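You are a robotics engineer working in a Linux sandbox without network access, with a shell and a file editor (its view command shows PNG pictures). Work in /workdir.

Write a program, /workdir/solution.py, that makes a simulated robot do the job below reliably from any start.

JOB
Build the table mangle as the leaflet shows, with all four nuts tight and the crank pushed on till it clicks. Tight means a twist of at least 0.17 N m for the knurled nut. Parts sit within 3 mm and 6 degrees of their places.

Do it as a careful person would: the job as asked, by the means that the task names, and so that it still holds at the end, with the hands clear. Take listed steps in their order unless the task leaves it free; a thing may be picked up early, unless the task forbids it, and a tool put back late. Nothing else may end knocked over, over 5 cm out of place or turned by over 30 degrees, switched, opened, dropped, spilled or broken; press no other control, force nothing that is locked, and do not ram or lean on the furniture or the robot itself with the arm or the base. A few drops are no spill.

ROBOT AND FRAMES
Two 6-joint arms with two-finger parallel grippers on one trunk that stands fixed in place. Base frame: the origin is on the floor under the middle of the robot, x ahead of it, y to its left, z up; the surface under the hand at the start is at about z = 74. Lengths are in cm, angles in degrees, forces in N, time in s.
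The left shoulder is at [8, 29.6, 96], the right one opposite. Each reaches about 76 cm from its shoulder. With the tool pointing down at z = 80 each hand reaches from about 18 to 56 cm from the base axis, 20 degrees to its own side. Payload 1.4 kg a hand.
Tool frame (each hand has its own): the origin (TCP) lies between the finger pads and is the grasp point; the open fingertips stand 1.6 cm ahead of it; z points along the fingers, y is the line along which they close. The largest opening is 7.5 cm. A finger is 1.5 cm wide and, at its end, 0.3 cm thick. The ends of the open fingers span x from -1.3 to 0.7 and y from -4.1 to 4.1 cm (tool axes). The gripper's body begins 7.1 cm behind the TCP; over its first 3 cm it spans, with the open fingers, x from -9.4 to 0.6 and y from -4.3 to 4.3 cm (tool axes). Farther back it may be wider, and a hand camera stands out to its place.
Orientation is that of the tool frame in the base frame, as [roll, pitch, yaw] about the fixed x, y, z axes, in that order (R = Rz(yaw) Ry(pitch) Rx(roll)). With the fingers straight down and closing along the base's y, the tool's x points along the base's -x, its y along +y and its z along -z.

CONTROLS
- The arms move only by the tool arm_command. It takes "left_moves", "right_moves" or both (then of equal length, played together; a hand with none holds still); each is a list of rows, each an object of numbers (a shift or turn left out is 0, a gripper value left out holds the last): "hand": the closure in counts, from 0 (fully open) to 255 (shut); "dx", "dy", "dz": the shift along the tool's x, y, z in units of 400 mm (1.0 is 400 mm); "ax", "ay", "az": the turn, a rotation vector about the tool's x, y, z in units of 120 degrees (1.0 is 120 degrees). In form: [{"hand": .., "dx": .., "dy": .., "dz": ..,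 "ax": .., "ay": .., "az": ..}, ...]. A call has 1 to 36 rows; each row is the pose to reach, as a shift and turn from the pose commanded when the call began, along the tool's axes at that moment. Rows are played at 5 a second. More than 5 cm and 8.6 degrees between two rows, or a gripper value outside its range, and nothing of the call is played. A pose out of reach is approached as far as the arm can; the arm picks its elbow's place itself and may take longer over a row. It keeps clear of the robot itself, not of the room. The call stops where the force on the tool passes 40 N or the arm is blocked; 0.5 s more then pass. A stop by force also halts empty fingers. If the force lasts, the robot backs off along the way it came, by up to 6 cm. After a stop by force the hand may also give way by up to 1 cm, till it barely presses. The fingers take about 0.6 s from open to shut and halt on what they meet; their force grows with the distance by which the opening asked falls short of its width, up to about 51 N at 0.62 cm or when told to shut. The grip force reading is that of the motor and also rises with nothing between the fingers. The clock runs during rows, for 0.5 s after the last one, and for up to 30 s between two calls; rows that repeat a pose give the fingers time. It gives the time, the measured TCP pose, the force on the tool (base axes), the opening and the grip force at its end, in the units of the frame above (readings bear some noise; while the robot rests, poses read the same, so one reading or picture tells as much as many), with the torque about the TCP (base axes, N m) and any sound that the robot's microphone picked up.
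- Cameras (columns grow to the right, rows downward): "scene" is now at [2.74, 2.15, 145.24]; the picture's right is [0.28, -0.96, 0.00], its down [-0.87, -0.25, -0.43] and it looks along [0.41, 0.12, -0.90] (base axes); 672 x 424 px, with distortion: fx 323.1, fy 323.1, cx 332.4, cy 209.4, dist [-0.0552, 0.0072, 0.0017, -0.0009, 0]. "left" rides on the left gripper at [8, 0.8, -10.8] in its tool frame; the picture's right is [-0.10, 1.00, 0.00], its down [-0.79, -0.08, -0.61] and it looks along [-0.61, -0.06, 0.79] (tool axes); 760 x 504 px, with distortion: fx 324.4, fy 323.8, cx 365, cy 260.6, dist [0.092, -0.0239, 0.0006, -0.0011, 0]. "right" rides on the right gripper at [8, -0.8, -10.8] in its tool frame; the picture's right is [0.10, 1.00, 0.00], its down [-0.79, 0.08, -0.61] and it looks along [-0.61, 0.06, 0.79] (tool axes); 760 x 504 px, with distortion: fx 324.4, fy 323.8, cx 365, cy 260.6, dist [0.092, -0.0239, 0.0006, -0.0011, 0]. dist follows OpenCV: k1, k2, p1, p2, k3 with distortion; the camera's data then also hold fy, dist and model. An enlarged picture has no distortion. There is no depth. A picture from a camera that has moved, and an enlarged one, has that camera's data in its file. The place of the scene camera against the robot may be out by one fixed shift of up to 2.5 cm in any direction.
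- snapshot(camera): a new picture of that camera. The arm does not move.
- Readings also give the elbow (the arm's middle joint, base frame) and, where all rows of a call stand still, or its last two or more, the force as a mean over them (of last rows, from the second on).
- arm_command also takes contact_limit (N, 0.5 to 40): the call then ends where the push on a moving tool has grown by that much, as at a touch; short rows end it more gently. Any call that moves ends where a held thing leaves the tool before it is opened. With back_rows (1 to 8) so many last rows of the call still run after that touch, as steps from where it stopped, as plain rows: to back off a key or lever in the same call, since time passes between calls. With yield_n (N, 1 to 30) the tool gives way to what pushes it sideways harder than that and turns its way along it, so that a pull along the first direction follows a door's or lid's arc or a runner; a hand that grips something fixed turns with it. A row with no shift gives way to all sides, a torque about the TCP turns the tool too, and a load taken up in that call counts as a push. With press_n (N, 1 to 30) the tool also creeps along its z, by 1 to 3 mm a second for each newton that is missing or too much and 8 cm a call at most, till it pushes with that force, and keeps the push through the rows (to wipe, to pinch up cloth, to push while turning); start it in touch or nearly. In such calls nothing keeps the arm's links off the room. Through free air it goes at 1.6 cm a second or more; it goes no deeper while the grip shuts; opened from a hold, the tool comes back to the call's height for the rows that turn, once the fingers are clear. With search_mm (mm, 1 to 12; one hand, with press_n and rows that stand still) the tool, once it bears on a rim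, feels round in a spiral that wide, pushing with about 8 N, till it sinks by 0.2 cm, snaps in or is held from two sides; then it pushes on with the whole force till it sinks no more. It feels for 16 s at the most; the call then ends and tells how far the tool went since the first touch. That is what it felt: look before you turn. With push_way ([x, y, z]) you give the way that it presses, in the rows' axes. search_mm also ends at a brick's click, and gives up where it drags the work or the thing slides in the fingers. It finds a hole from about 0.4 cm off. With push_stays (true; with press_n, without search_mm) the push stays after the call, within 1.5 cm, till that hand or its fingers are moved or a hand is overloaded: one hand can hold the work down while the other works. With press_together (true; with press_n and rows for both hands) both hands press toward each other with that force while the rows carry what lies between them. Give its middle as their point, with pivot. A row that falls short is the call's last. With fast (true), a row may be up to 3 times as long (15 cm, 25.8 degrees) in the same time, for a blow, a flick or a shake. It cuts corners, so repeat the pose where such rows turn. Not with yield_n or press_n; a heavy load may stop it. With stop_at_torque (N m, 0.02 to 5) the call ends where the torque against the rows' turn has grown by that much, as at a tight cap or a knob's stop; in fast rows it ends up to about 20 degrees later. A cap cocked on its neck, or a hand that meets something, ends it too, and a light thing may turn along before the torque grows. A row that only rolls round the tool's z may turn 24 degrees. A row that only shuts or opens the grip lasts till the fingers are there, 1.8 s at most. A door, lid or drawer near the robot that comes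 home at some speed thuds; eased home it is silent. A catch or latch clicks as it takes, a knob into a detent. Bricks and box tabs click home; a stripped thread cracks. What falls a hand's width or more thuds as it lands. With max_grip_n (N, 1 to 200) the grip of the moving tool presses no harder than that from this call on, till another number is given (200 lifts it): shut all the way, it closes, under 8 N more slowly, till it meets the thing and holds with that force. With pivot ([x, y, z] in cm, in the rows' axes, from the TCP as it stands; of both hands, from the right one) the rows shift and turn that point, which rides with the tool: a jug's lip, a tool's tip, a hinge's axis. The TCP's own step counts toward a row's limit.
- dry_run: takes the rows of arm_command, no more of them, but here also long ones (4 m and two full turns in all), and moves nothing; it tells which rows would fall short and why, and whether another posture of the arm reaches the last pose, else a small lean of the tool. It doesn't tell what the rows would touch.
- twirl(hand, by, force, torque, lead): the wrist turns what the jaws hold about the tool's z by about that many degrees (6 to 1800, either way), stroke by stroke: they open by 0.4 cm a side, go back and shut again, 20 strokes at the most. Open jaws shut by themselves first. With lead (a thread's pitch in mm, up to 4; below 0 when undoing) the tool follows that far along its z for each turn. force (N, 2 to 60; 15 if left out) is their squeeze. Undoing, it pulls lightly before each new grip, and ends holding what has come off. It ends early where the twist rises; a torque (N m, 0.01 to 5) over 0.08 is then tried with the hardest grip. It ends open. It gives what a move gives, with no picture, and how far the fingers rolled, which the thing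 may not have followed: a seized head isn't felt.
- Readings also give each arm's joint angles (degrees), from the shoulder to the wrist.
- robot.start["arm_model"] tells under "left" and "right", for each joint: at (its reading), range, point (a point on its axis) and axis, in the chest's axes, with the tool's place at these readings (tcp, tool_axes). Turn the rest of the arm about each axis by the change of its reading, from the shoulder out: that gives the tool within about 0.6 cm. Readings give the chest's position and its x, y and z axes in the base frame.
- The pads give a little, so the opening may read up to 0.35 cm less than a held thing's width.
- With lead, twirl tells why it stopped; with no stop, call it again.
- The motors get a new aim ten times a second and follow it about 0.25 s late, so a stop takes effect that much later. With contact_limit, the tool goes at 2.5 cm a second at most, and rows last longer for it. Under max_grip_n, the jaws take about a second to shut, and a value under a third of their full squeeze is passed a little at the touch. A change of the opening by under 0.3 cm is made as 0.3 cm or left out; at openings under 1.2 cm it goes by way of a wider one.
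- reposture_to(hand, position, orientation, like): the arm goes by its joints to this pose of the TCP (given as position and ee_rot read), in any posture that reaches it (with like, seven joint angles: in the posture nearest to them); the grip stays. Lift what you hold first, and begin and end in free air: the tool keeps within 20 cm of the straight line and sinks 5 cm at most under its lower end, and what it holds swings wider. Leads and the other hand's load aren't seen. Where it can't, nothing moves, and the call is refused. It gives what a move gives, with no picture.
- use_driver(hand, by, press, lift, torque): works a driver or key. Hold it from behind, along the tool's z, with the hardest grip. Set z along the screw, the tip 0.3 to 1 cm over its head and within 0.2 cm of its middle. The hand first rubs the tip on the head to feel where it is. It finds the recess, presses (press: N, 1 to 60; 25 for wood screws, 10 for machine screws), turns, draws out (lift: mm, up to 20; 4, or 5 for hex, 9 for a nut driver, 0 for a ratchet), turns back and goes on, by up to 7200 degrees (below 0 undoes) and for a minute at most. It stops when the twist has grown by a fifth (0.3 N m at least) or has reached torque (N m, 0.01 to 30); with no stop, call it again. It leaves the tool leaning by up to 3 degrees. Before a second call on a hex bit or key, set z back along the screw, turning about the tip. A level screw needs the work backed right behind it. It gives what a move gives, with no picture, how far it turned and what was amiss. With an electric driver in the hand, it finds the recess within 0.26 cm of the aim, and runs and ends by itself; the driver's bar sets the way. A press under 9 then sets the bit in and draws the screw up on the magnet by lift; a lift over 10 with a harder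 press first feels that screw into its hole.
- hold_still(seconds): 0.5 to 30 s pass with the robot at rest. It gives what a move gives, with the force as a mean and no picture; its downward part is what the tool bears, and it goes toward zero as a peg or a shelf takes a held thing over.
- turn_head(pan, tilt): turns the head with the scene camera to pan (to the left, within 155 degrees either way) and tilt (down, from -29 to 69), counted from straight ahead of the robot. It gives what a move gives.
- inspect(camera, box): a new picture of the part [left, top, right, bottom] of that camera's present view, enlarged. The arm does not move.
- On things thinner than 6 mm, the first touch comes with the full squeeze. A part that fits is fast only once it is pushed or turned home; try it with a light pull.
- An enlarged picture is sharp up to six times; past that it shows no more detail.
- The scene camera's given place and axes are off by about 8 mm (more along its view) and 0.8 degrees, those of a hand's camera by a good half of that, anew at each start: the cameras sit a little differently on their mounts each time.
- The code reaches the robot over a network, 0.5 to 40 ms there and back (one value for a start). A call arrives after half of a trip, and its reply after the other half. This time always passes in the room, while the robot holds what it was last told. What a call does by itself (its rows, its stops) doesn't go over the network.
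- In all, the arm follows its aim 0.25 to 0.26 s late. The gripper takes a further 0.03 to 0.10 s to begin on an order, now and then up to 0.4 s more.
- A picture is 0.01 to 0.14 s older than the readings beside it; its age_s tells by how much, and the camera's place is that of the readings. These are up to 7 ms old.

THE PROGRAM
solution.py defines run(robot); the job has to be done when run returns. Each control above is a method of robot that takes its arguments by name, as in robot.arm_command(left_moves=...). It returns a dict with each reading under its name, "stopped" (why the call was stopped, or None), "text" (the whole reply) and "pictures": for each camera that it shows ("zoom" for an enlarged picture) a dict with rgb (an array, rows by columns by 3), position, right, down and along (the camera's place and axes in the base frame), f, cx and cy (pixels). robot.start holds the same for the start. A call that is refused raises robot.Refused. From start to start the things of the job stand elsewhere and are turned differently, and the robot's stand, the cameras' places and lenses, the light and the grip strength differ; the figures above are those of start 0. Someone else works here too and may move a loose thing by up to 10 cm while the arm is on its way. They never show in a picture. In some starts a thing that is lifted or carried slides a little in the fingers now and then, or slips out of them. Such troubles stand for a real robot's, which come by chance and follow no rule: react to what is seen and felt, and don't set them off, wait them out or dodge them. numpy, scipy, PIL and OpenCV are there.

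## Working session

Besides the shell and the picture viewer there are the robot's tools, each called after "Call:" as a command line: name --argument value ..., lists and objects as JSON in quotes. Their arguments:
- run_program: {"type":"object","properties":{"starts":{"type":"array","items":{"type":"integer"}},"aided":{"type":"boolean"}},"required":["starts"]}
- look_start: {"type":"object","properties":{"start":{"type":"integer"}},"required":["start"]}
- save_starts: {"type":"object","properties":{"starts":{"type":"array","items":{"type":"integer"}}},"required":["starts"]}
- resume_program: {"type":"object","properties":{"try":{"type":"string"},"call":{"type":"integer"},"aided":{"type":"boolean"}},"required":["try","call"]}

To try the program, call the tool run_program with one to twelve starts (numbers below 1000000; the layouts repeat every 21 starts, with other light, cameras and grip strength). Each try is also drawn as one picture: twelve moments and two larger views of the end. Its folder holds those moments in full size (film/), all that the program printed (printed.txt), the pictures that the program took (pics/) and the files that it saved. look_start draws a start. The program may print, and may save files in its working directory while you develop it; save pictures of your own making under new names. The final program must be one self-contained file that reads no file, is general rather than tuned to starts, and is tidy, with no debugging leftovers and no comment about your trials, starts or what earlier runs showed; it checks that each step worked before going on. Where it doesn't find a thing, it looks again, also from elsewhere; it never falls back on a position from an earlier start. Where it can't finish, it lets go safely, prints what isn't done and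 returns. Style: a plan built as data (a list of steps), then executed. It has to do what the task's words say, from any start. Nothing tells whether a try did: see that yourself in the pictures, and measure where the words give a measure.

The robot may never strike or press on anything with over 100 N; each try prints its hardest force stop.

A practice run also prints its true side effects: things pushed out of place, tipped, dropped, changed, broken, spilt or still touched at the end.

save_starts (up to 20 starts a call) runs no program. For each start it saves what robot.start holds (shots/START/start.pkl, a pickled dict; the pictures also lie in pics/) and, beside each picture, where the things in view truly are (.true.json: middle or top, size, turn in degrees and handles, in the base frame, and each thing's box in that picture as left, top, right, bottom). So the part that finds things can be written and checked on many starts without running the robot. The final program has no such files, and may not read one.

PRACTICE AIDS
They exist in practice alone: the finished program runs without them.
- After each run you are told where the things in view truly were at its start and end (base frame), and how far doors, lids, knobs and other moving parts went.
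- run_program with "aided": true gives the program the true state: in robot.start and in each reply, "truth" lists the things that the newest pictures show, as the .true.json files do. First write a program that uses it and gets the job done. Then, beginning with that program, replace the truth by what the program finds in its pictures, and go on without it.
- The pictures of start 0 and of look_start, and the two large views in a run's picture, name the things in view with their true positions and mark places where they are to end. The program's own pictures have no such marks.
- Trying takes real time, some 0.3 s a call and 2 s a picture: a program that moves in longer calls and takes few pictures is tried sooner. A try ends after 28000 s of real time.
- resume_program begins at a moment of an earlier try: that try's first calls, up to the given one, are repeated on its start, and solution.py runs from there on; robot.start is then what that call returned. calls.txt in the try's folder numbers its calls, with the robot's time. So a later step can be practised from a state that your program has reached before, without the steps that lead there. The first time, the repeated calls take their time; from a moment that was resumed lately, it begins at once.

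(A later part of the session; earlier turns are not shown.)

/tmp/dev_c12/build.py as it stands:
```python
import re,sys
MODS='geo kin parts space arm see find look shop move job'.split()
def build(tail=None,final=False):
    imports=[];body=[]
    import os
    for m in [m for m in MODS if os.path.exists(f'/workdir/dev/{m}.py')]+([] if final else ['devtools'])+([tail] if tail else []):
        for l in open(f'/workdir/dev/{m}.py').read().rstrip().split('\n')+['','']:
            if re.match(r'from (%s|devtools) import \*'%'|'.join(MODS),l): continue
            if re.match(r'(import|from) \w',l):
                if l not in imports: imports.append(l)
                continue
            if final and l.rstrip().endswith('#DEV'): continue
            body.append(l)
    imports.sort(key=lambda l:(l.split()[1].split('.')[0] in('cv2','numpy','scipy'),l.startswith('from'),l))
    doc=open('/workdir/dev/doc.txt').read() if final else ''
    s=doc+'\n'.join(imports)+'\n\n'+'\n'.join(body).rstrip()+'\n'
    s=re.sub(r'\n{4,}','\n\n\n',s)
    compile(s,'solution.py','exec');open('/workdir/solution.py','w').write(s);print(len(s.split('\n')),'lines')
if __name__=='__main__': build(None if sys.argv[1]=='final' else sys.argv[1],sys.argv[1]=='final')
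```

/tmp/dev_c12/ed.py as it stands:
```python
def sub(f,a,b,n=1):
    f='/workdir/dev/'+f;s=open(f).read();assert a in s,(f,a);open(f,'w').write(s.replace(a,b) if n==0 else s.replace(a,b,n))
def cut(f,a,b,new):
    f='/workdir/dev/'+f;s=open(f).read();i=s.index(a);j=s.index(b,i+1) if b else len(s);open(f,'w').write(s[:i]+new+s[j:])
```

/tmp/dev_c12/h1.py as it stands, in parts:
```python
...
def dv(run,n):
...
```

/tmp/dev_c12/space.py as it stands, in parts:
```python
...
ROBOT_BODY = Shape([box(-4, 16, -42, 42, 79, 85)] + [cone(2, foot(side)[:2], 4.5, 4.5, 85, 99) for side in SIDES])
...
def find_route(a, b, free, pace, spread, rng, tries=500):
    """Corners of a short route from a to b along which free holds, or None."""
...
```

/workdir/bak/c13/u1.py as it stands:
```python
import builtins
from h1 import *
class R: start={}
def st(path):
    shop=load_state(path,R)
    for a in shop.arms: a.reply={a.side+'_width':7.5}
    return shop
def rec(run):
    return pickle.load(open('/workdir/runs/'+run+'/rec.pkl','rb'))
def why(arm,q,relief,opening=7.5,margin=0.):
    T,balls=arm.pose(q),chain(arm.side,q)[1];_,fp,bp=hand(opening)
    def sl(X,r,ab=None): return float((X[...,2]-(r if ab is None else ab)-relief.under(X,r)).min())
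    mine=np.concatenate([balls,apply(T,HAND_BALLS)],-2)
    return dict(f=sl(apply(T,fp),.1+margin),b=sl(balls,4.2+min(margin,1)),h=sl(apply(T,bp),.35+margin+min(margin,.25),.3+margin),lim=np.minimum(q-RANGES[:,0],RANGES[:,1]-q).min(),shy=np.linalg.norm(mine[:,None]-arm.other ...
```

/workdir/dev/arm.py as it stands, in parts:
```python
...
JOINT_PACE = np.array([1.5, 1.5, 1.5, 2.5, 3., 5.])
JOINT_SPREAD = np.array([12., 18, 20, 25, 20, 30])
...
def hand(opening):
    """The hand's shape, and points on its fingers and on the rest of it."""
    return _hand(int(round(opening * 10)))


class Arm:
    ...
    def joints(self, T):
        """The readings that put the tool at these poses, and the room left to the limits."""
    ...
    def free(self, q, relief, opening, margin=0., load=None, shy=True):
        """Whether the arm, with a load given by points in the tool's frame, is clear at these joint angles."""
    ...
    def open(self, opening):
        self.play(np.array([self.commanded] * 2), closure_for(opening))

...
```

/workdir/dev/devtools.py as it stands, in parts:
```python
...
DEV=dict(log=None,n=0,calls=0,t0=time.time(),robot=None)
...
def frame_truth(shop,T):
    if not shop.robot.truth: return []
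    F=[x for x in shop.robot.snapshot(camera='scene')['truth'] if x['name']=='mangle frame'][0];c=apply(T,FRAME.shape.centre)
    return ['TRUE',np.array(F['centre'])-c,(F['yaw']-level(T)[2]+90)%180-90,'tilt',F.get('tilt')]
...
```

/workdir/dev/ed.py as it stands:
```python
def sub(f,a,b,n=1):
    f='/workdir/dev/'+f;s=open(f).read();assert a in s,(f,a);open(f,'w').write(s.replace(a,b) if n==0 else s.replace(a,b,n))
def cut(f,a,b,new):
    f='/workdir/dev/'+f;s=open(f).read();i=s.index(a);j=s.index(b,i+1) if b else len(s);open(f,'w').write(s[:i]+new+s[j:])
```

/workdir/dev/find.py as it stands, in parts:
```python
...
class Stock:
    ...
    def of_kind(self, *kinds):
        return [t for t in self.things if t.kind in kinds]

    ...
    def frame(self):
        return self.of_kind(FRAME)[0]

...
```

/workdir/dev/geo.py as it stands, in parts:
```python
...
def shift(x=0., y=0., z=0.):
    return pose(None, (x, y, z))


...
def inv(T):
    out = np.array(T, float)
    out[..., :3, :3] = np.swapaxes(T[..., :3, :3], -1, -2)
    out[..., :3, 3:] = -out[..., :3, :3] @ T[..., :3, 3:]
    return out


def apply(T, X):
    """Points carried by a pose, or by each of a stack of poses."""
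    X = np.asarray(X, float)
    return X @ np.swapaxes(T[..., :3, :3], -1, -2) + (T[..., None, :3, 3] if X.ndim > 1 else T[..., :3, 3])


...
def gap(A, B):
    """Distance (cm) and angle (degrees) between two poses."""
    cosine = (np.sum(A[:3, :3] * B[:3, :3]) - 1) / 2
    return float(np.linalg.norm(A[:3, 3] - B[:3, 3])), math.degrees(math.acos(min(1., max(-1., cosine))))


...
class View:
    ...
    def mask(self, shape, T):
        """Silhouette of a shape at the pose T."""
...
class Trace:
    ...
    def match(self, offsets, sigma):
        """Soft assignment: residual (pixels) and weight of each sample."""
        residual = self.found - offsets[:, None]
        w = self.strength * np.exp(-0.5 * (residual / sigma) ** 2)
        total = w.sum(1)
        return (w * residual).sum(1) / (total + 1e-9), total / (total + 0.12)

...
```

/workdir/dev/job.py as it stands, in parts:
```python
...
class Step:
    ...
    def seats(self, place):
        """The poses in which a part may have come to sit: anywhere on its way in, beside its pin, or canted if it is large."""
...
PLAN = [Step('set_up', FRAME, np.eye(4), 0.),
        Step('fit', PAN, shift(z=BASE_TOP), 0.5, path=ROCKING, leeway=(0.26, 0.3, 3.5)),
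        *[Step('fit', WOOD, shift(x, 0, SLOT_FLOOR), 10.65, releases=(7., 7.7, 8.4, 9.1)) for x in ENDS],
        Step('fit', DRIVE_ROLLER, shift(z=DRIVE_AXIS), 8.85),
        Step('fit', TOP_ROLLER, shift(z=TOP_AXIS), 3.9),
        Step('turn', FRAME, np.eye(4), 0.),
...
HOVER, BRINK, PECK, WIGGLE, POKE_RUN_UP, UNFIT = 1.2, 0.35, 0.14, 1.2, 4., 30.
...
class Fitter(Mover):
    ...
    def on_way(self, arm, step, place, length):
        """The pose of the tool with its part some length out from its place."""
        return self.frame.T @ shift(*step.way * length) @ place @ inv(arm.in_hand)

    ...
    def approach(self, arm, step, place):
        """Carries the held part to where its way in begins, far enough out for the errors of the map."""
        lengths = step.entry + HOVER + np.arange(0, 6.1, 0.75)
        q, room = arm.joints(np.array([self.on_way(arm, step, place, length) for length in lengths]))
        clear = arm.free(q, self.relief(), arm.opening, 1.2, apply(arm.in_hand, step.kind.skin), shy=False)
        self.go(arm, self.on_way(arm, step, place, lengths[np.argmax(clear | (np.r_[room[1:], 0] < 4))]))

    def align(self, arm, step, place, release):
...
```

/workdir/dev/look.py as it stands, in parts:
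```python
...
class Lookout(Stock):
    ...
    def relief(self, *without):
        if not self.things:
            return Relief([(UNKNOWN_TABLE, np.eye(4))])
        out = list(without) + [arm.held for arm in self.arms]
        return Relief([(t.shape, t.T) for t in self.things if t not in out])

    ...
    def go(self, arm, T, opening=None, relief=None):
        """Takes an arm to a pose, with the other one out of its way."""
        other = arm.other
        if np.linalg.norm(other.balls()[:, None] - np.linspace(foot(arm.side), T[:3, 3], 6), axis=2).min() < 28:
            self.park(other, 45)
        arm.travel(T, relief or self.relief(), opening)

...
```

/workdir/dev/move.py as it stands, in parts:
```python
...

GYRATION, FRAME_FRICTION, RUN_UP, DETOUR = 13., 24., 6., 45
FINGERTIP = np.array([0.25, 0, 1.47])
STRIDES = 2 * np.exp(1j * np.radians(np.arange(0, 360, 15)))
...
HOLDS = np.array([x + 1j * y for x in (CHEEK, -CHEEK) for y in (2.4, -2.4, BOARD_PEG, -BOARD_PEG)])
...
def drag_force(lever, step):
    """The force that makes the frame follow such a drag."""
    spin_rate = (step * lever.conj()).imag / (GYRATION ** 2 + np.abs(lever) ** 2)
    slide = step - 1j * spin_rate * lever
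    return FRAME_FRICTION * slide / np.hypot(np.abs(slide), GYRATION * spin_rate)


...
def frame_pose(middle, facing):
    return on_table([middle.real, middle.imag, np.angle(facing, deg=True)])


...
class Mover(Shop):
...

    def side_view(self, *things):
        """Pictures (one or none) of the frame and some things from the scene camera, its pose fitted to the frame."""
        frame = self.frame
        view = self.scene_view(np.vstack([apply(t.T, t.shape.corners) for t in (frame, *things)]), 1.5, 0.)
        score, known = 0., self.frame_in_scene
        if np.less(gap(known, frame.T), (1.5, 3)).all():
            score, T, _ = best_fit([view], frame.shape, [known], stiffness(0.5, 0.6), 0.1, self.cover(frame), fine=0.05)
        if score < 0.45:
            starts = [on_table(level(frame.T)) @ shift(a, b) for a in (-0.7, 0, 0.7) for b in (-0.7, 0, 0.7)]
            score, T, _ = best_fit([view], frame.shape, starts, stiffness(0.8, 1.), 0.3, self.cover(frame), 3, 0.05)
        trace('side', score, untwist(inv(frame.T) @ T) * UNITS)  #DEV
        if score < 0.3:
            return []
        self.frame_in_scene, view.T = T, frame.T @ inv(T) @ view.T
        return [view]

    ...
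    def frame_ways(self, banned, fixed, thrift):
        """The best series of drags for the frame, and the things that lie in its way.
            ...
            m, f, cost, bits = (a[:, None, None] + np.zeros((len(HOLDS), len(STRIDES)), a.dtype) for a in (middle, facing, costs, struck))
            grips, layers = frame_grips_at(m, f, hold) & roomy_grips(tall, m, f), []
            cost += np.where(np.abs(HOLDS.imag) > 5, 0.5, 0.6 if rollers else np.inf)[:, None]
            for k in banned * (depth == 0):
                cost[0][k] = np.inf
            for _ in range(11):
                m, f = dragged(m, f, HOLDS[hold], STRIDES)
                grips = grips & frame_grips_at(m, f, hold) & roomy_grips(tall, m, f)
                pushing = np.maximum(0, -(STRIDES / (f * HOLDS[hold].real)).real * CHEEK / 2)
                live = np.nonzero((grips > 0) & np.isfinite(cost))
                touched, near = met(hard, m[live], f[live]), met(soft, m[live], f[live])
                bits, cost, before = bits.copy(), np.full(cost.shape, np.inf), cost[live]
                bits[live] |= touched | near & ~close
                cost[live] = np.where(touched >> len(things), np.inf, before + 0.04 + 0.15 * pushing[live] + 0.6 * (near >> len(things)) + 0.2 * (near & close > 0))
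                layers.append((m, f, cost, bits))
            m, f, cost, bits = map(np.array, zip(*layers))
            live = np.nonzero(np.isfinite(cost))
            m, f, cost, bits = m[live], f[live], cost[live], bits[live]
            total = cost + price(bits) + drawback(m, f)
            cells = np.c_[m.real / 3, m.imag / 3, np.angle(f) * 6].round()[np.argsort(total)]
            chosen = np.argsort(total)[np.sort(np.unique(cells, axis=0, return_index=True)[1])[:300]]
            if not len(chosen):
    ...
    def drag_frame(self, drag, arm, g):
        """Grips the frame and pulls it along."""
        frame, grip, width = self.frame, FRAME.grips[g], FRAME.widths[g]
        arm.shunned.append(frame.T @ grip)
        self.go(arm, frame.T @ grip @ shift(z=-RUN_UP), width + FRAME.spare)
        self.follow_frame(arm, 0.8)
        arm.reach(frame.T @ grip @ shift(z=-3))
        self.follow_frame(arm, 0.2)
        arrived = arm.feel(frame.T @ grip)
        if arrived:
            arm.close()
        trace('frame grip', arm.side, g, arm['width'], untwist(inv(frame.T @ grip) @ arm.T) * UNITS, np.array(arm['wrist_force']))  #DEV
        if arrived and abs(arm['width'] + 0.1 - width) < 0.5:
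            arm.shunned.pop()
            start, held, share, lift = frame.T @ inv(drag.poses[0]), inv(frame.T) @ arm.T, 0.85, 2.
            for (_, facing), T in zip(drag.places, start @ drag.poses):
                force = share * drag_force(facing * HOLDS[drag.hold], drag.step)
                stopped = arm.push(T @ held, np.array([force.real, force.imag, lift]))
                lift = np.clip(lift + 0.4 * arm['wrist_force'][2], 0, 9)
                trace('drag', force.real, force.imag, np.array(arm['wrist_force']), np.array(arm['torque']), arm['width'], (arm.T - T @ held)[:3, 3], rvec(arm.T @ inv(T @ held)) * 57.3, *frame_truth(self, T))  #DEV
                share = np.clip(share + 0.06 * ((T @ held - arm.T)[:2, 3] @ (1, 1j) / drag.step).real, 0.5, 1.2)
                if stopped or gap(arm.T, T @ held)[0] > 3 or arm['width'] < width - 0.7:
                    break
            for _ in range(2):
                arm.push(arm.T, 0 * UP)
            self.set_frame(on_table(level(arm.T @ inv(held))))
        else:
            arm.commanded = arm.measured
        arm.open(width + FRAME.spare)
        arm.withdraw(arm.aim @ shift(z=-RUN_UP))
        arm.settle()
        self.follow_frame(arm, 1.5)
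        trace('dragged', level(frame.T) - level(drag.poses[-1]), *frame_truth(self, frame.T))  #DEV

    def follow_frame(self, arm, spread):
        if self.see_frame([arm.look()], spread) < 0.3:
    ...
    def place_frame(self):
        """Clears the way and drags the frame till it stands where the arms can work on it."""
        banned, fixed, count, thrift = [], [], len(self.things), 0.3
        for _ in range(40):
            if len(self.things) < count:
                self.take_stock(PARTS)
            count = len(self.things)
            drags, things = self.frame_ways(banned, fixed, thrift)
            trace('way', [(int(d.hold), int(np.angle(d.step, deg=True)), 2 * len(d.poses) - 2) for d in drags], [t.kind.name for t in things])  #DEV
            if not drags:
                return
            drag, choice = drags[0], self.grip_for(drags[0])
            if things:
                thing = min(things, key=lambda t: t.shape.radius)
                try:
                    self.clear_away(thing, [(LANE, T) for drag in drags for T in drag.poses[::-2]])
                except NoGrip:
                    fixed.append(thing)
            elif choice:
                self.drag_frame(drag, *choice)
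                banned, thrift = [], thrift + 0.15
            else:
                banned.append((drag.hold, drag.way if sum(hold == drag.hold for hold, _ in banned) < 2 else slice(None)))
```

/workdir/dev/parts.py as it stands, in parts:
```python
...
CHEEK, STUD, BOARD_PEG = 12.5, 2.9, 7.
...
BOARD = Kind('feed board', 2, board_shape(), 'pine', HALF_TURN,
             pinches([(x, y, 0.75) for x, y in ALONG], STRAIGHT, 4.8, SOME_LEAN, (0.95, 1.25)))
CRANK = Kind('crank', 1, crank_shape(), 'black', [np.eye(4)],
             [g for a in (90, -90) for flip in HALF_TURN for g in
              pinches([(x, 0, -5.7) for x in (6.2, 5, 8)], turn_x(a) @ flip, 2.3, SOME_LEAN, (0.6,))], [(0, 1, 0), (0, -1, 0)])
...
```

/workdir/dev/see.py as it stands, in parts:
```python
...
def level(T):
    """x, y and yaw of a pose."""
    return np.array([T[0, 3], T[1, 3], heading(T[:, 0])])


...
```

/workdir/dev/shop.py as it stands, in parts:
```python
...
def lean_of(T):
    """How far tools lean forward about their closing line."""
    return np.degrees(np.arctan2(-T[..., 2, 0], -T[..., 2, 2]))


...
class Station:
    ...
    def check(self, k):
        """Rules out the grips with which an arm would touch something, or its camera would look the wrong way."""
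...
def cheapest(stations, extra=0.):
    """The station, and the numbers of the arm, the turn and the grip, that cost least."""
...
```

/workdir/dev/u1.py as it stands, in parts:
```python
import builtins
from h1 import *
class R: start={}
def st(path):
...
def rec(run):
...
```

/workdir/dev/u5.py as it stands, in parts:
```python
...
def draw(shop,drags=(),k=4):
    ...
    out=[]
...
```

```bash
cd /workdir; W=190 ./L 046_start34 484 502 ' (sided|room|rest|side|missing|small) ' | head -12; W=190 ./L 046_start34 548 559 ' (sided|room|rest|side|missing|small) ' | head -8; grep -E ' (way|dragged) ' runs/046_start34/log.txt | head -12 | cut -c1-120; grep -c ' dragged ' runs/046_*/log.txt; grep -c 'passed its limit' runs/04[46]_*/log.txt | tr '\n' ' ' | sed 's/runs.//g; s/.log.txt//g'
```

```text
c486 frame .61 [0 .02 -.10 .36 -.13 .13] merits [24.68 24.50 24.62 24.64 24.57] #73
c489 frame .66 [-.14 .01 .03 .06 .07 -.21] merits [26.29] #74
c491 frame grip left 42 1.59 [.03 -.03 -.03 -.17 .01 -.06] [-.70 1.20 1.50]
c493 drag -.41 -20.39 [2.00 14.10 -3.60] [.36 .04 .12] 1.59 [-.06 -.43 .07] [-.76 -.01 -.30] TRUE [0 .05 -.13] .44 tilt 0
c494 REPLY arm_command {} t: 1027.6 | stops so far: 1, the hardest at 42 N | stopped in row 16 (left hand): the force on the tool passed its limit at 42 N (the readings are from after the st
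c495 drag -.44 -20.09 [-2.10 9.00 7.00] [-.94 .52 -.69] 1.72 [.01 1.82 -.04] [3.78 .03 2.85] TRUE [.04 2.05 -.13] .60 tilt 0
c501 frame .62 [-.41 .40 -.05 .42 -.05 -2.54] merits [17.01 9.13 22.11 22.08 10.41] #75
c502 dragged [.05 2.02 .15] TRUE [-.04 -.12 -.20] .36 tilt 0
c502 ways 1.34 1
c502 way [(2, -90, 2)] []
c548 frame grip left 42 1.59 [.03 .05 -.06 -.10 .10 -.01] [.10 -.30 -.10]
c550 drag -.40 -20.39 [4.30 12.00 -12.80] [.07 -.45 .18] 1.59 [-.08 -.45 .11] [-.88 -.05 -.27] TRUE [.01 .06 -.15] .45 tilt 0
c552 drag -.43 -20.06 [-4.80 32.20 8.90] [-1.44 .15 -.64] 1.68 [-.08 1.12 .02] [2.15 .08 1.92] TRUE [.05 2.06 -.14] .60 tilt 0
c558 frame .63 [-.44 .44 -.07 .44 -.09 -2.38] merits [23.29 9.49 23.35 23.51 9.14] #84
c559 dragged [.02 1.98 .18] TRUE [-.01 -.10 -.20] .29 tilt 0
c559 ways 1.33 1
c559 way [(2, -90, 2)] []
c115 way [(6, -165, 14), (6, -120, 10), (0, 119, 4)] ['top rail', 'spring']
c134 way [(6, -165, 14), (6, -120, 10), (0, 119, 4)] ['top rail']
c149 way [(6, -165, 14), (6, -120, 10), (0, 119, 4)] []
c180 dragged [1.46 2.16 5.24] TRUE [-0.15 -0.13 -0.20] -0.80 tilt 0
c180 way [(5, -120, 6), (2, 165, 8)] []
c208 dragged [1.44 1.16 -0.60] TRUE [-0.15 0.20 -0.20] 0.53 tilt 0
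c208 way [(6, -135, 6), (2, 119, 6), (6, -90, 4)] []
c208 way [(4, -135, 2), (0, 150, 8)] []
c230 dragged [0.77 1.40 0.09] TRUE [0.04 -0.15 -0.20] -0.31 tilt 0
c230 way [(6, -120, 6), (0, 150, 4)] []
c230 way [(0, 165, 6)] []
c253 dragged [1.13 1.81 1.99] TRUE [0.05 -0.16 -0.20] -0.17 tilt 0
runs/046_start21/log.txt:6
runs/046_start24/log.txt:6
runs/046_start25/log.txt:1
runs/046_start29/log.txt:0
runs/046_start34/log.txt:30
runs/046_start35/log.txt:5
runs/046_start36/log.txt:4
runs/046_start39/log.txt:4
044_start22:0 044_start23:0 044_start26:0 044_start27:0 044_start28:2 044_start31:0 044_start38:1 044_start40:0 046_start21:0 046_start24:1 046_start25:0 046_start29:0 046_start34:10 046_start35:0 046_start36:0 046_start39:0 
```

```bash
cd /workdir/dev; export PYTHONPATH=.:$PYTHONPATH; rm -f ../pics/m.png; python3 - <<'E'
from u5 import *
a=draw(st('046_start34/state_0.pkl'),k=3)
b=cv2.imread('../runs/046_start34/dbg/075.jpg');b=cv2.resize(b,(int(b.shape[1]*450/b.shape[0]),450))
cv2.imwrite('../pics/m.png',np.hstack([a,b]))
E
grep -E ' dragged ' ../runs/046_start34/log.txt | sed -n 5,9p | cut -c1-60; grep -E ' way ' ../runs/046_start34/log.txt | sed -n 10,22p | cut -c1-60 | tr '\n' ';'
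```

```text
c274 dragged [0.74 1.88 2.38] TRUE [0.10 -0.01 -0.20] 0.32 t
c293 dragged [0.25 0.87 -0.77] TRUE [-0.02 -0.13 -0.20] 0.08
c312 dragged [0.12 1.06 -0.48] TRUE [0.01 -0.13 -0.20] 0.00 
c331 dragged [0.09 1.95 0.17] TRUE [-0.03 -0.08 -0.20] 0.04 
c350 dragged [0.22 1.86 -0.66] TRUE [0.04 -0.10 -0.20] 0.77 
c253 way [(4, -135, 4)] [];c274 way [(6, -105, 2)] [];c274 way [(2, -165, 2)] [];c293 way [(6, -105, 2)] [];c293 way [(2, -149, 2)] [];c312 way [(2, -90, 2)] [];c331 way [(2, -105, 2)] [];c350 way [(2, -90, 2)] [];c369 way [(2, -90, 2)] [];c388 way [(2, -90, 2)] [];c407 way [(2, -105, 2)] [];c426 way [(2, -90, 2)] [];c445 way [(2, -90, 2)] [];
```

View /workdir/pics/m.png

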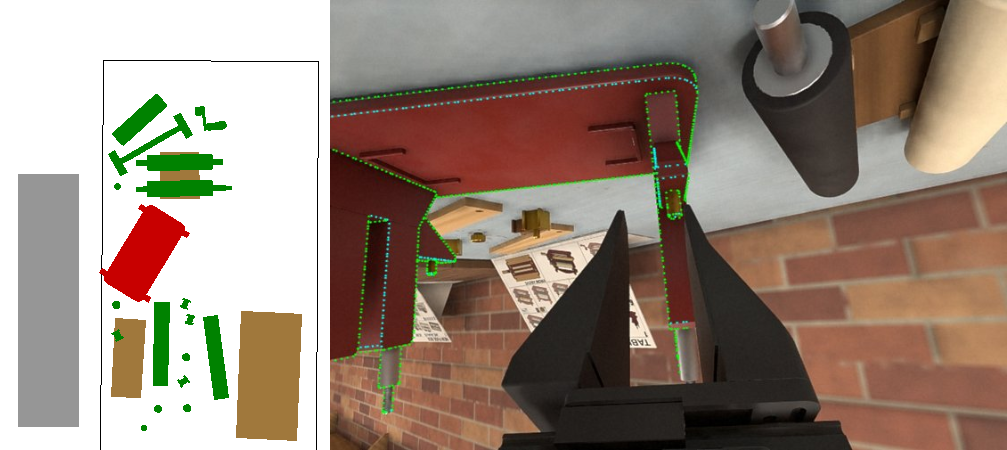

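```bash
cd /workdir; for r in 24 34 36; do awk '/STEP 4/{on=1} /STEP 6/{on=0} on' runs/046_start$r/log.txt | grep ' lower ' | awk 'NR%6==1' | sed 's/.*\] \[/[/' | tr '\n' ' '; echo; done; cd dev; python3 - <<'E'
import re,glob,numpy as np
np.set_printoptions(precision=1,suppress=True,linewidth=200)
for f in sorted(glob.glob('../runs/04[46]_*/log.txt')):
    rows=[];k=0
    for l in open(f):
        if ' frame grip ' in l: k=0
        m=re.match(r'c\d+ drag (\S+) (\S+) \[(.*?)\] \[(.*?)\] (\S+) \[(.*?)\]',l)
        if m:
            ff=np.array([float(m[1]),float(m[2])]);F=np.array(m[3].split(),float);lag=np.array(m[6].split(),float);u=ff/np.linalg.norm(ff)
            if k: rows.append((np.linalg.norm(ff),-F[:2]@u,F[2],-lag[:2]@u,np.linalg.norm(F)))
            k+=1
    if rows: r=np.array(rows);print(f[8:19],len(r),'ff,along,Fz,lag,|F| median',np.median(r,0),'max',r.max(0))
E
```

```text
[0.20 0.20 -4.50] [-2.60 -0.70 0.30] 
[0.10 0.30 -4.90] [-1.30 0.50 -3.10] 
[0.00 -0.40 -6.20] [0.10 1.50 -0.60] 
044_start22 18 ff,along,Fz,lag,|F| median [15.4 16.8 -0.4  0.1 17.1] max [19.6 27.7  0.6  0.6 27.9]
044_start23 18 ff,along,Fz,lag,|F| median [15.3 18.4  0.   0.  19.1] max [18.6 24.6  1.6  0.4 24.9]
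044_start26 13 ff,along,Fz,lag,|F| median [15.1 17.3  0.   0.  17.7] max [17.  22.9  0.7  0.2 23.2]
044_start27 17 ff,along,Fz,lag,|F| median [15.1 19.1  0.4  0.3 20.9] max [19.7 25.5  2.7  0.7 25.8]
044_start28 17 ff,along,Fz,lag,|F| median [14.7 17.7 -0.1  0.1 20.6] max [16.9 24.3  5.1  1.  27.4]
044_start31 23 ff,along,Fz,lag,|F| median [19.3 26.2 -0.7  0.3 26.6] max [21.7 29.   4.2  1.5 29.2]
044_start38 3 ff,along,Fz,lag,|F| median [16.1 19.3 -2.6 -0.1 19.5] max [19.  23.   0.8  0.1 23.7]
044_start40 22 ff,along,Fz,lag,|F| median [16.2 19.9  0.1  0.1 21.3] max [20.2 27.2  2.   0.6 27.3]
046_start21 17 ff,along,Fz,lag,|F| median [19.5 26.  -0.7  0.6 26.2] max [22.7 30.7  6.8  1.6 32.2]
046_start24 22 ff,along,Fz,lag,|F| median [14.9 16.   0.2  0.1 17.5] max [17.2 27.3 16.1  2.5 31.3]
046_start25 7 ff,along,Fz,lag,|F| median [16.  18.  -0.2 -0.1 18.2] max [17.5 24.7  0.7  0.3 24.7]
046_start34 41 ff,along,Fz,lag,|F| median [20.  28.7  5.4  1.1 29. ] max [22.3 34.  14.   1.9 37.7]
046_start35 21 ff,along,Fz,lag,|F| median [19.9 25.8  0.   0.9 26.4] max [22.  32.2  5.4  3.7 32.3]
046_start36 21 ff,along,Fz,lag,|F| median [19.4 27.   0.7  0.7 27.7] max [28.3 34.   7.   3.5 34.5]
046_start39 16 ff,along,Fz,lag,|F| median [14.8 15.4  0.1 -0.2 16. ] max [17.8 26.3  0.8  0.6 26.3]
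```

```bash
cd /workdir/dev; export PYTHONPATH=.:$PYTHONPATH
python3 - <<'E'
from ed import *
sub('move.py',"GYRATION, FRAME_FRICTION, RUN_UP, DETOUR = 13., 24., 6., 45","GYRATION, FRAME_FRICTION, RUN_UP, DETOUR = 13., 21., 6., 45")
sub('move.py','''    """The force that makes the frame follow such a drag."""''','''    """The force that makes the frame follow such a drag, as a share of its friction."""''')
sub('move.py',"return FRAME_FRICTION * slide / np.hypot","return slide / np.hypot")
sub('move.py','''    def side_view(self, *things):''','''    friction = FRAME_FRICTION

    def side_view(self, *things):''')
sub('move.py','''        """Grips the frame and pulls it along."""''','''        """Grips the frame and pulls it along. Returns whether it has followed."""''')
sub('move.py','''            start, held, share, lift = frame.T @ inv(drag.poses[0]), inv(frame.T) @ arm.T, 0.85, 2.
            for (_, facing), T in zip(drag.places, start @ drag.poses):
                force = share * drag_force(facing * HOLDS[drag.hold], drag.step)
''','''            start, held, lift = frame.T @ inv(drag.poses[0]), inv(frame.T) @ arm.T, 3.
            for middle, facing in drag.places + drag.places[-1:]:
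                T, force = start @ frame_pose(middle, facing), self.friction * drag_force(facing * HOLDS[drag.hold], drag.step)
''')
sub('move.py',"lift + 0.4 * arm['wrist_force'][2], 0, 9)","lift + 0.4 * (arm['wrist_force'][2] + 2), 0, 10)")
sub('move.py','''                share = np.clip(share + 0.06 * ((T @ held - arm.T)[:2, 3] @ (1, 1j) / drag.step).real, 0.5, 1.2)
''','''                lag = ((T @ held - arm.T)[:2, 3] @ (1, 1j) / drag.step).real * abs(drag.step)
                self.friction = np.clip(self.friction + 1.5 * lag, 14, 33)
''')
sub('move.py','''*frame_truth(self, frame.T))  #DEV
''','''*frame_truth(self, frame.T))  #DEV
        return gap(frame.T @ grip, drag.poses[-1] @ grip)[0] < 0.6 * gap(*drag.poses[[0, -1]] @ grip)[0]
''')
sub('move.py','''            elif choice:
                self.drag_frame(drag, *choice)
                banned, thrift = [], thrift + 0.15
            else:
''','''            elif choice and self.drag_frame(drag, *choice):
                banned, thrift = [], thrift + 0.15
            else:
                thrift += 0.5 * bool(choice)
''')
sub('move.py','''                pushing = np.maximum(0, -(STRIDES / (f * HOLDS[hold].real)).real * CHEEK / 2)
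''','''                effort = 0.15 * np.maximum(0, -(STRIDES / (f * HOLDS[hold].real)).real * CHEEK / 2)
                effort += np.maximum(0, np.abs(drag_force(f * HOLDS[hold], STRIDES)) - 0.8) * (0.3 if rollers else 1.5)
''')
sub('move.py',"before + 0.04 + 0.15 * pushing[live] +","before + 0.04 + effort[live] +")
E
cat > u8.py <<'E'
from u1 import *
shop=st('046_start34/state_19.pkl');R_=rec('046_start34')
for c,kind,idx in((1748,BOARD,21),(1872,CRANK,22)):
    if kind is CRANK: shop=st('046_start34/state_20.pkl')
    for a in shop.arms:
        r=[x for x in R_ if x[0]<=c and x[1]==a.side][-1];a.commanded,a.measured=r[2],r[3];a.reply={a.side+'_width':r[6]}
    arm=shop.right;print(arm.T[:3,3],arm.q,shop.left.T[:3,3])
    thing=[t for t in shop.of_kind(kind) if t.place is None][0];step=PLAN[idx]
    stations=shop.stations(step,shop.relief(thing))
    for s in stations: s.check(1)
    arm.held=thing
    for s,rel in stations.items():
        for turn,g in np.argwhere(np.isfinite(s.costs[1])):
            T=s.T@kind.turns[turn]
            if abs(lean_of(T@kind.grips[g])-(15 if kind is BOARD else 10))>1 or s.costs[1,turn,g]>s.costs[1].min()+6: continue
            arm.in_hand=inv(kind.grips[g]);place=shift(*-step.way*rel)@inv(shop.frame.T)@T
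            lengths=step.entry+HOVER+np.arange(0,6.1,.75)
            q,room=arm.joints(np.array([shop.on_way(arm,step,place,l) for l in lengths]));load=apply(arm.in_hand,kind.skin)
            clear=arm.free(q,shop.relief(),arm.opening,1.2,load,shy=False);k=np.argmax(clear|(np.r_[room[1:],0]<4))
            ends=np.array([arm.q,q[k]]);fr=[(arm.free(ends,shop.relief(),arm.opening,m,load)).astype(int).tolist() for m in(2,1.2,.6,.3,0)]
            m=next((m for m,f in zip((2,1.2,.6,.3,0),fr) if all(f)),0)
            t=time.time();route=find_route(arm.q,q[k],lambda q:arm.free(q,shop.relief_,arm.opening,m,load),JOINT_PACE,JOINT_SPREAD,arm.rng,150) if setattr(shop,'relief_',shop.relief()) is None else 0
            print(kind.name,turn,g,'%.1f'%s.costs[1,turn,g],k,'room %.0f'%room[k],fr,q[k].round(),route and len(route),'%.1f'%(time.time()-t))
E
python3 u8.py | head -30; sed -n 75,109p space.py
```

```text
[49.87 -4.05 79.31] [ 29.39  63.03  50.07  56.66  80.43 -31.29] [ -2.8   48.91 101.01]
feed board 1 146 4.4 4 room 5 [[1, 0], [1, 0], [1, 0], [1, 1], [1, 1]] [60. 63. 27. 78. 87. -0.] 4 0.4
feed board 1 147 4.6 4 room 5 [[1, 0], [1, 0], [1, 0], [1, 1], [1, 1]] [60. 63. 26. 79. 87. -0.] 4 0.3
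[ 48.45 -23.87  79.66] [   9.16   46.01   81.47   58.99   78.46 -112.29] [ 20.89  44.9  101.04]
crank 0 144 4.2 1 room 36 [[1, 0], [1, 1], [1, 1], [1, 1], [1, 1]] [ 28.  37. 104.  49.  57. -31.] 2 0.1
crank 0 156 4.3 1 room 35 [[1, 0], [1, 1], [1, 1], [1, 1], [1, 1]] [ 29.  39. 100.  50.  56. -30.] 2 0.1
crank 0 172 4.5 1 room 38 [[1, 0], [1, 1], [1, 1], [1, 1], [1, 1]] [ 27.  35. 108.  48.  57. -33.] 2 0.1
crank 0 172 2.5 1 room 40 [[1, 0], [1, 1], [1, 1], [1, 1], [1, 1]] [ 32.  25. 115.  41.  70. -27.] 2 0.1
crank 0 172 0.5 1 room 42 [[1, 0], [1, 1], [1, 1], [1, 1], [1, 1]] [ 39.  18. 120.  36.  84. -21.] 2 0.1
crank 0 172 2.5 1 room 44 [[1, 0], [1, 1], [1, 1], [1, 1], [1, 1]] [ 47.  13. 123.  33. 100. -16.] 2 0.1
crank 0 172 4.5 1 room 44 [[1, 0], [1, 1], [1, 1], [1, 1], [1, 1]] [ 56.  13. 125.  32. 117. -10.] 3 0.3
crank 0 82 4.5 1 room 42 [[1, 0], [1, 1], [1, 1], [1, 1], [1, 1]] [ 42.  18. 118.  45.  56. -15.] 3 0.4
crank 0 82 2.5 1 room 43 [[1, 0], [1, 1], [1, 1], [1, 1], [1, 1]] [ 51.  14. 122.  38.  71.  -7.] 3 0.4
crank 0 82 0.5 8 room 38 [[1, 0], [1, 0], [1, 0], [1, 0], [1, 0]] [ 60.   4. 137.  32.  88.  -0.] None 1.2
        return [a, b]
    trees = [([a], [0]), ([b], [0])]
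    for n in range(tries):
        centres = a + rng.uniform(-0.1, 1.1, (24, 1)) * (b - a)
        samples = centres + rng.normal(size=centres.shape) * spread * (0.3 + min(1.5, n / 60))
        samples = samples[free(samples)]
        if not len(samples):
            continue
        joined = []
        for nodes, parents in trees:
            nearest = np.argsort(np.linalg.norm((np.array(nodes) - samples[0]) / pace, axis=1))[:2]
            parent = next((k for k in nearest if open_between(nodes[k], samples[0])), None)
            if parent is not None:
                nodes.append(samples[0])
                parents.append(parent)
                branch, k = [samples[0]], parent
                while k:
                    branch, k = branch + [nodes[k]], parents[k]
                joined.append(branch + [nodes[0]])
        if len(joined) == 2:
            route = joined[0][::-1] + joined[1][1:]
            break
    else:
        return None
    for _ in range(40):
        if len(route) == 2:
            break
        k = rng.integers(1, len(route) - 1)
        middle = route[k] + rng.uniform(0.1, 0.6) * (route[k - 1] + rng.uniform() * (route[k + 1] - route[k - 1]) - route[k])
        for shorter in (route[:k] + route[k + 1:], route[:k] + [middle] + route[k + 1:]):
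            changed = shorter[k - 1:k + 1 + len(shorter) - len(route) + 1]
            if length(shorter) < length(route) and all(map(open_between, changed, changed[1:])):
                route = shorter
                break
    return route
```

```bash
cd /workdir/dev; export PYTHONPATH=.:$PYTHONPATH
python3 - <<'E'
from ed import *
sub('job.py','''        clear = arm.free(q, self.relief(), arm.opening, 1.2, apply(arm.in_hand, step.kind.skin), shy=False)
        self.go(arm, self.on_way(arm, step, place, lengths[np.argmax(clear | (np.r_[room[1:], 0] < 4))]))
''','''        relief, load = self.relief(), apply(arm.in_hand, step.kind.skin)
        clear = np.mean([arm.free(q, relief, arm.opening, margin, load, shy=False) for margin in (0., 0.3, 0.6, 1.2)], 0)
        self.go(arm, self.on_way(arm, step, place, lengths[np.argmax(np.minimum(1, clear + lengths / 100) * (room > 4))]))
''')
E
cd ..; for r in 24 34 36; do echo == $r; awk '/STEP 21/{on=1} /STEP 22/{on=0} on' runs/046_start$r/log.txt | grep -E ' (lower|in\?|align) ' | awk '/align/{if(p!="a")print "A";p="a";next}{p="";print}' | sed 's/-0\./-./g; s/ 0\./ ./g; s/\[0\./[./g' | awk '$1=="A"{printf "A; ";next} $2=="in?"{printf "IN %s %s %s %s %s %s; ",$3,$4,$5,$6,$7,$8;next} {printf "%s:%s %s %s; ",$3,$4,$5,$6}' | cut -c1-1500; echo; done
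```

```text
== 24
A; 1.55:[1.84 -.01 -.09; A; 1.55:[1.86 -.02 -.19; 1.55:[1.97 .09 -.11; 1.55:[1.95 .01 -.17; 1.55:[2.07 .02 -.09; 1.55:[2.13 -.08 .09; A; 1.55:[1.66 .01 -.04; .65:[.78 .03 -.03; .38:[.48 .06 .03; IN [.55 -.08 -.18 -.35 -.16 -.09]; 

== 34
A; 1.55:[2.25 .08 -.07; A; 1.55:[2.05 -.02 -.04; 1.55:[1.82 .04 -.00; 1.55:[2.12 -.01 -.02; 1.55:[2.00 .14 -.02; 1.55:[2.23 .15 -.00; A; 1.55:[2.07 .07 -.06; 1.55:[1.99 .01 -.12; 1.55:[2.14 .11 -.08; 1.55:[2.19 .13 -.02; A; 1.55:[1.96 .07 -.03; 1.55:[2.13 .01 -.14; 1.55:[2.12 .12 -.06; 1.55:[1.96 -.00 -.02; A; 1.55:[2.09 .15 -.04; 1.55:[2.11 .07 -.01; 1.55:[1.58 -.08 .12; .65:[.75 -.07 .11; .38:[.50 -.10 .12; IN [.57 -.05 -.06 .33 .34 -.74]; 

== 36
A; 1.55:[1.63 .01 -.06; .65:[.68 .01 -.05; .38:[.36 .01 -.04; IN [.43 -.10 -.03 -.22 -.17 1.16]; 
```

```bash
cd /workdir/dev; export PYTHONPATH=.:$PYTHONPATH; python3 - <<'E'
from u5 import *
for p in ('046_start34/state_map.pkl','046_start21/state_map.pkl'):
    shop=st(p);t=time.time();d,th=shop.frame_ways([],[],0.3);print([(int(x.hold),int(np.angle(x.step,deg=True)),2*len(x.poses)-2) for x in d],[x.kind.name for x in th],level(d[-1].poses[-1]) if d else None,time.time()-t)
shop=st('046_start34/state_8.pkl');t=time.time();S=list(shop.stations(PLAN[9],shop.relief()));s,k,turn,g=cheapest(S);print(k,turn,g,s.costs[k,turn,g],time.time()-t)
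print(len(PLAN[9].seats(PLAN[9].place)),len(PLAN[12].seats(PLAN[12].place)))
v=dv('046_start34',75);m=v.mask(ROBOT_BODY,np.eye(4));print(m.mean(),v.mask(hand(2.)[0],v.tool).mean())
E
python3 -m pyflakes job.py move.py shop.py 2>/dev/null | grep -v -e 'import \*' -e 'may be undefined'; python3 build.py e11; df -h /workdir | tail -1; du -sh ../runs
```

```text
[(4, 150, 10), (6, -120, 16), (2, 165, 8)] ['top rail', 'spring'] [39.88 13.49 50.64] 8.97098422050476
[(1, -165, 4), (3, -149, 12), (7, 165, 10)] ['top rail'] [  36.18   17.92 -137.42] 8.459441423416138
0 6 26 1.9535421707344074 0.7238035202026367
34 34
0.0 0.15783220427305888
3414 lines
/dev/vda        252G   13G   69G  16% /
11G	../runs
```

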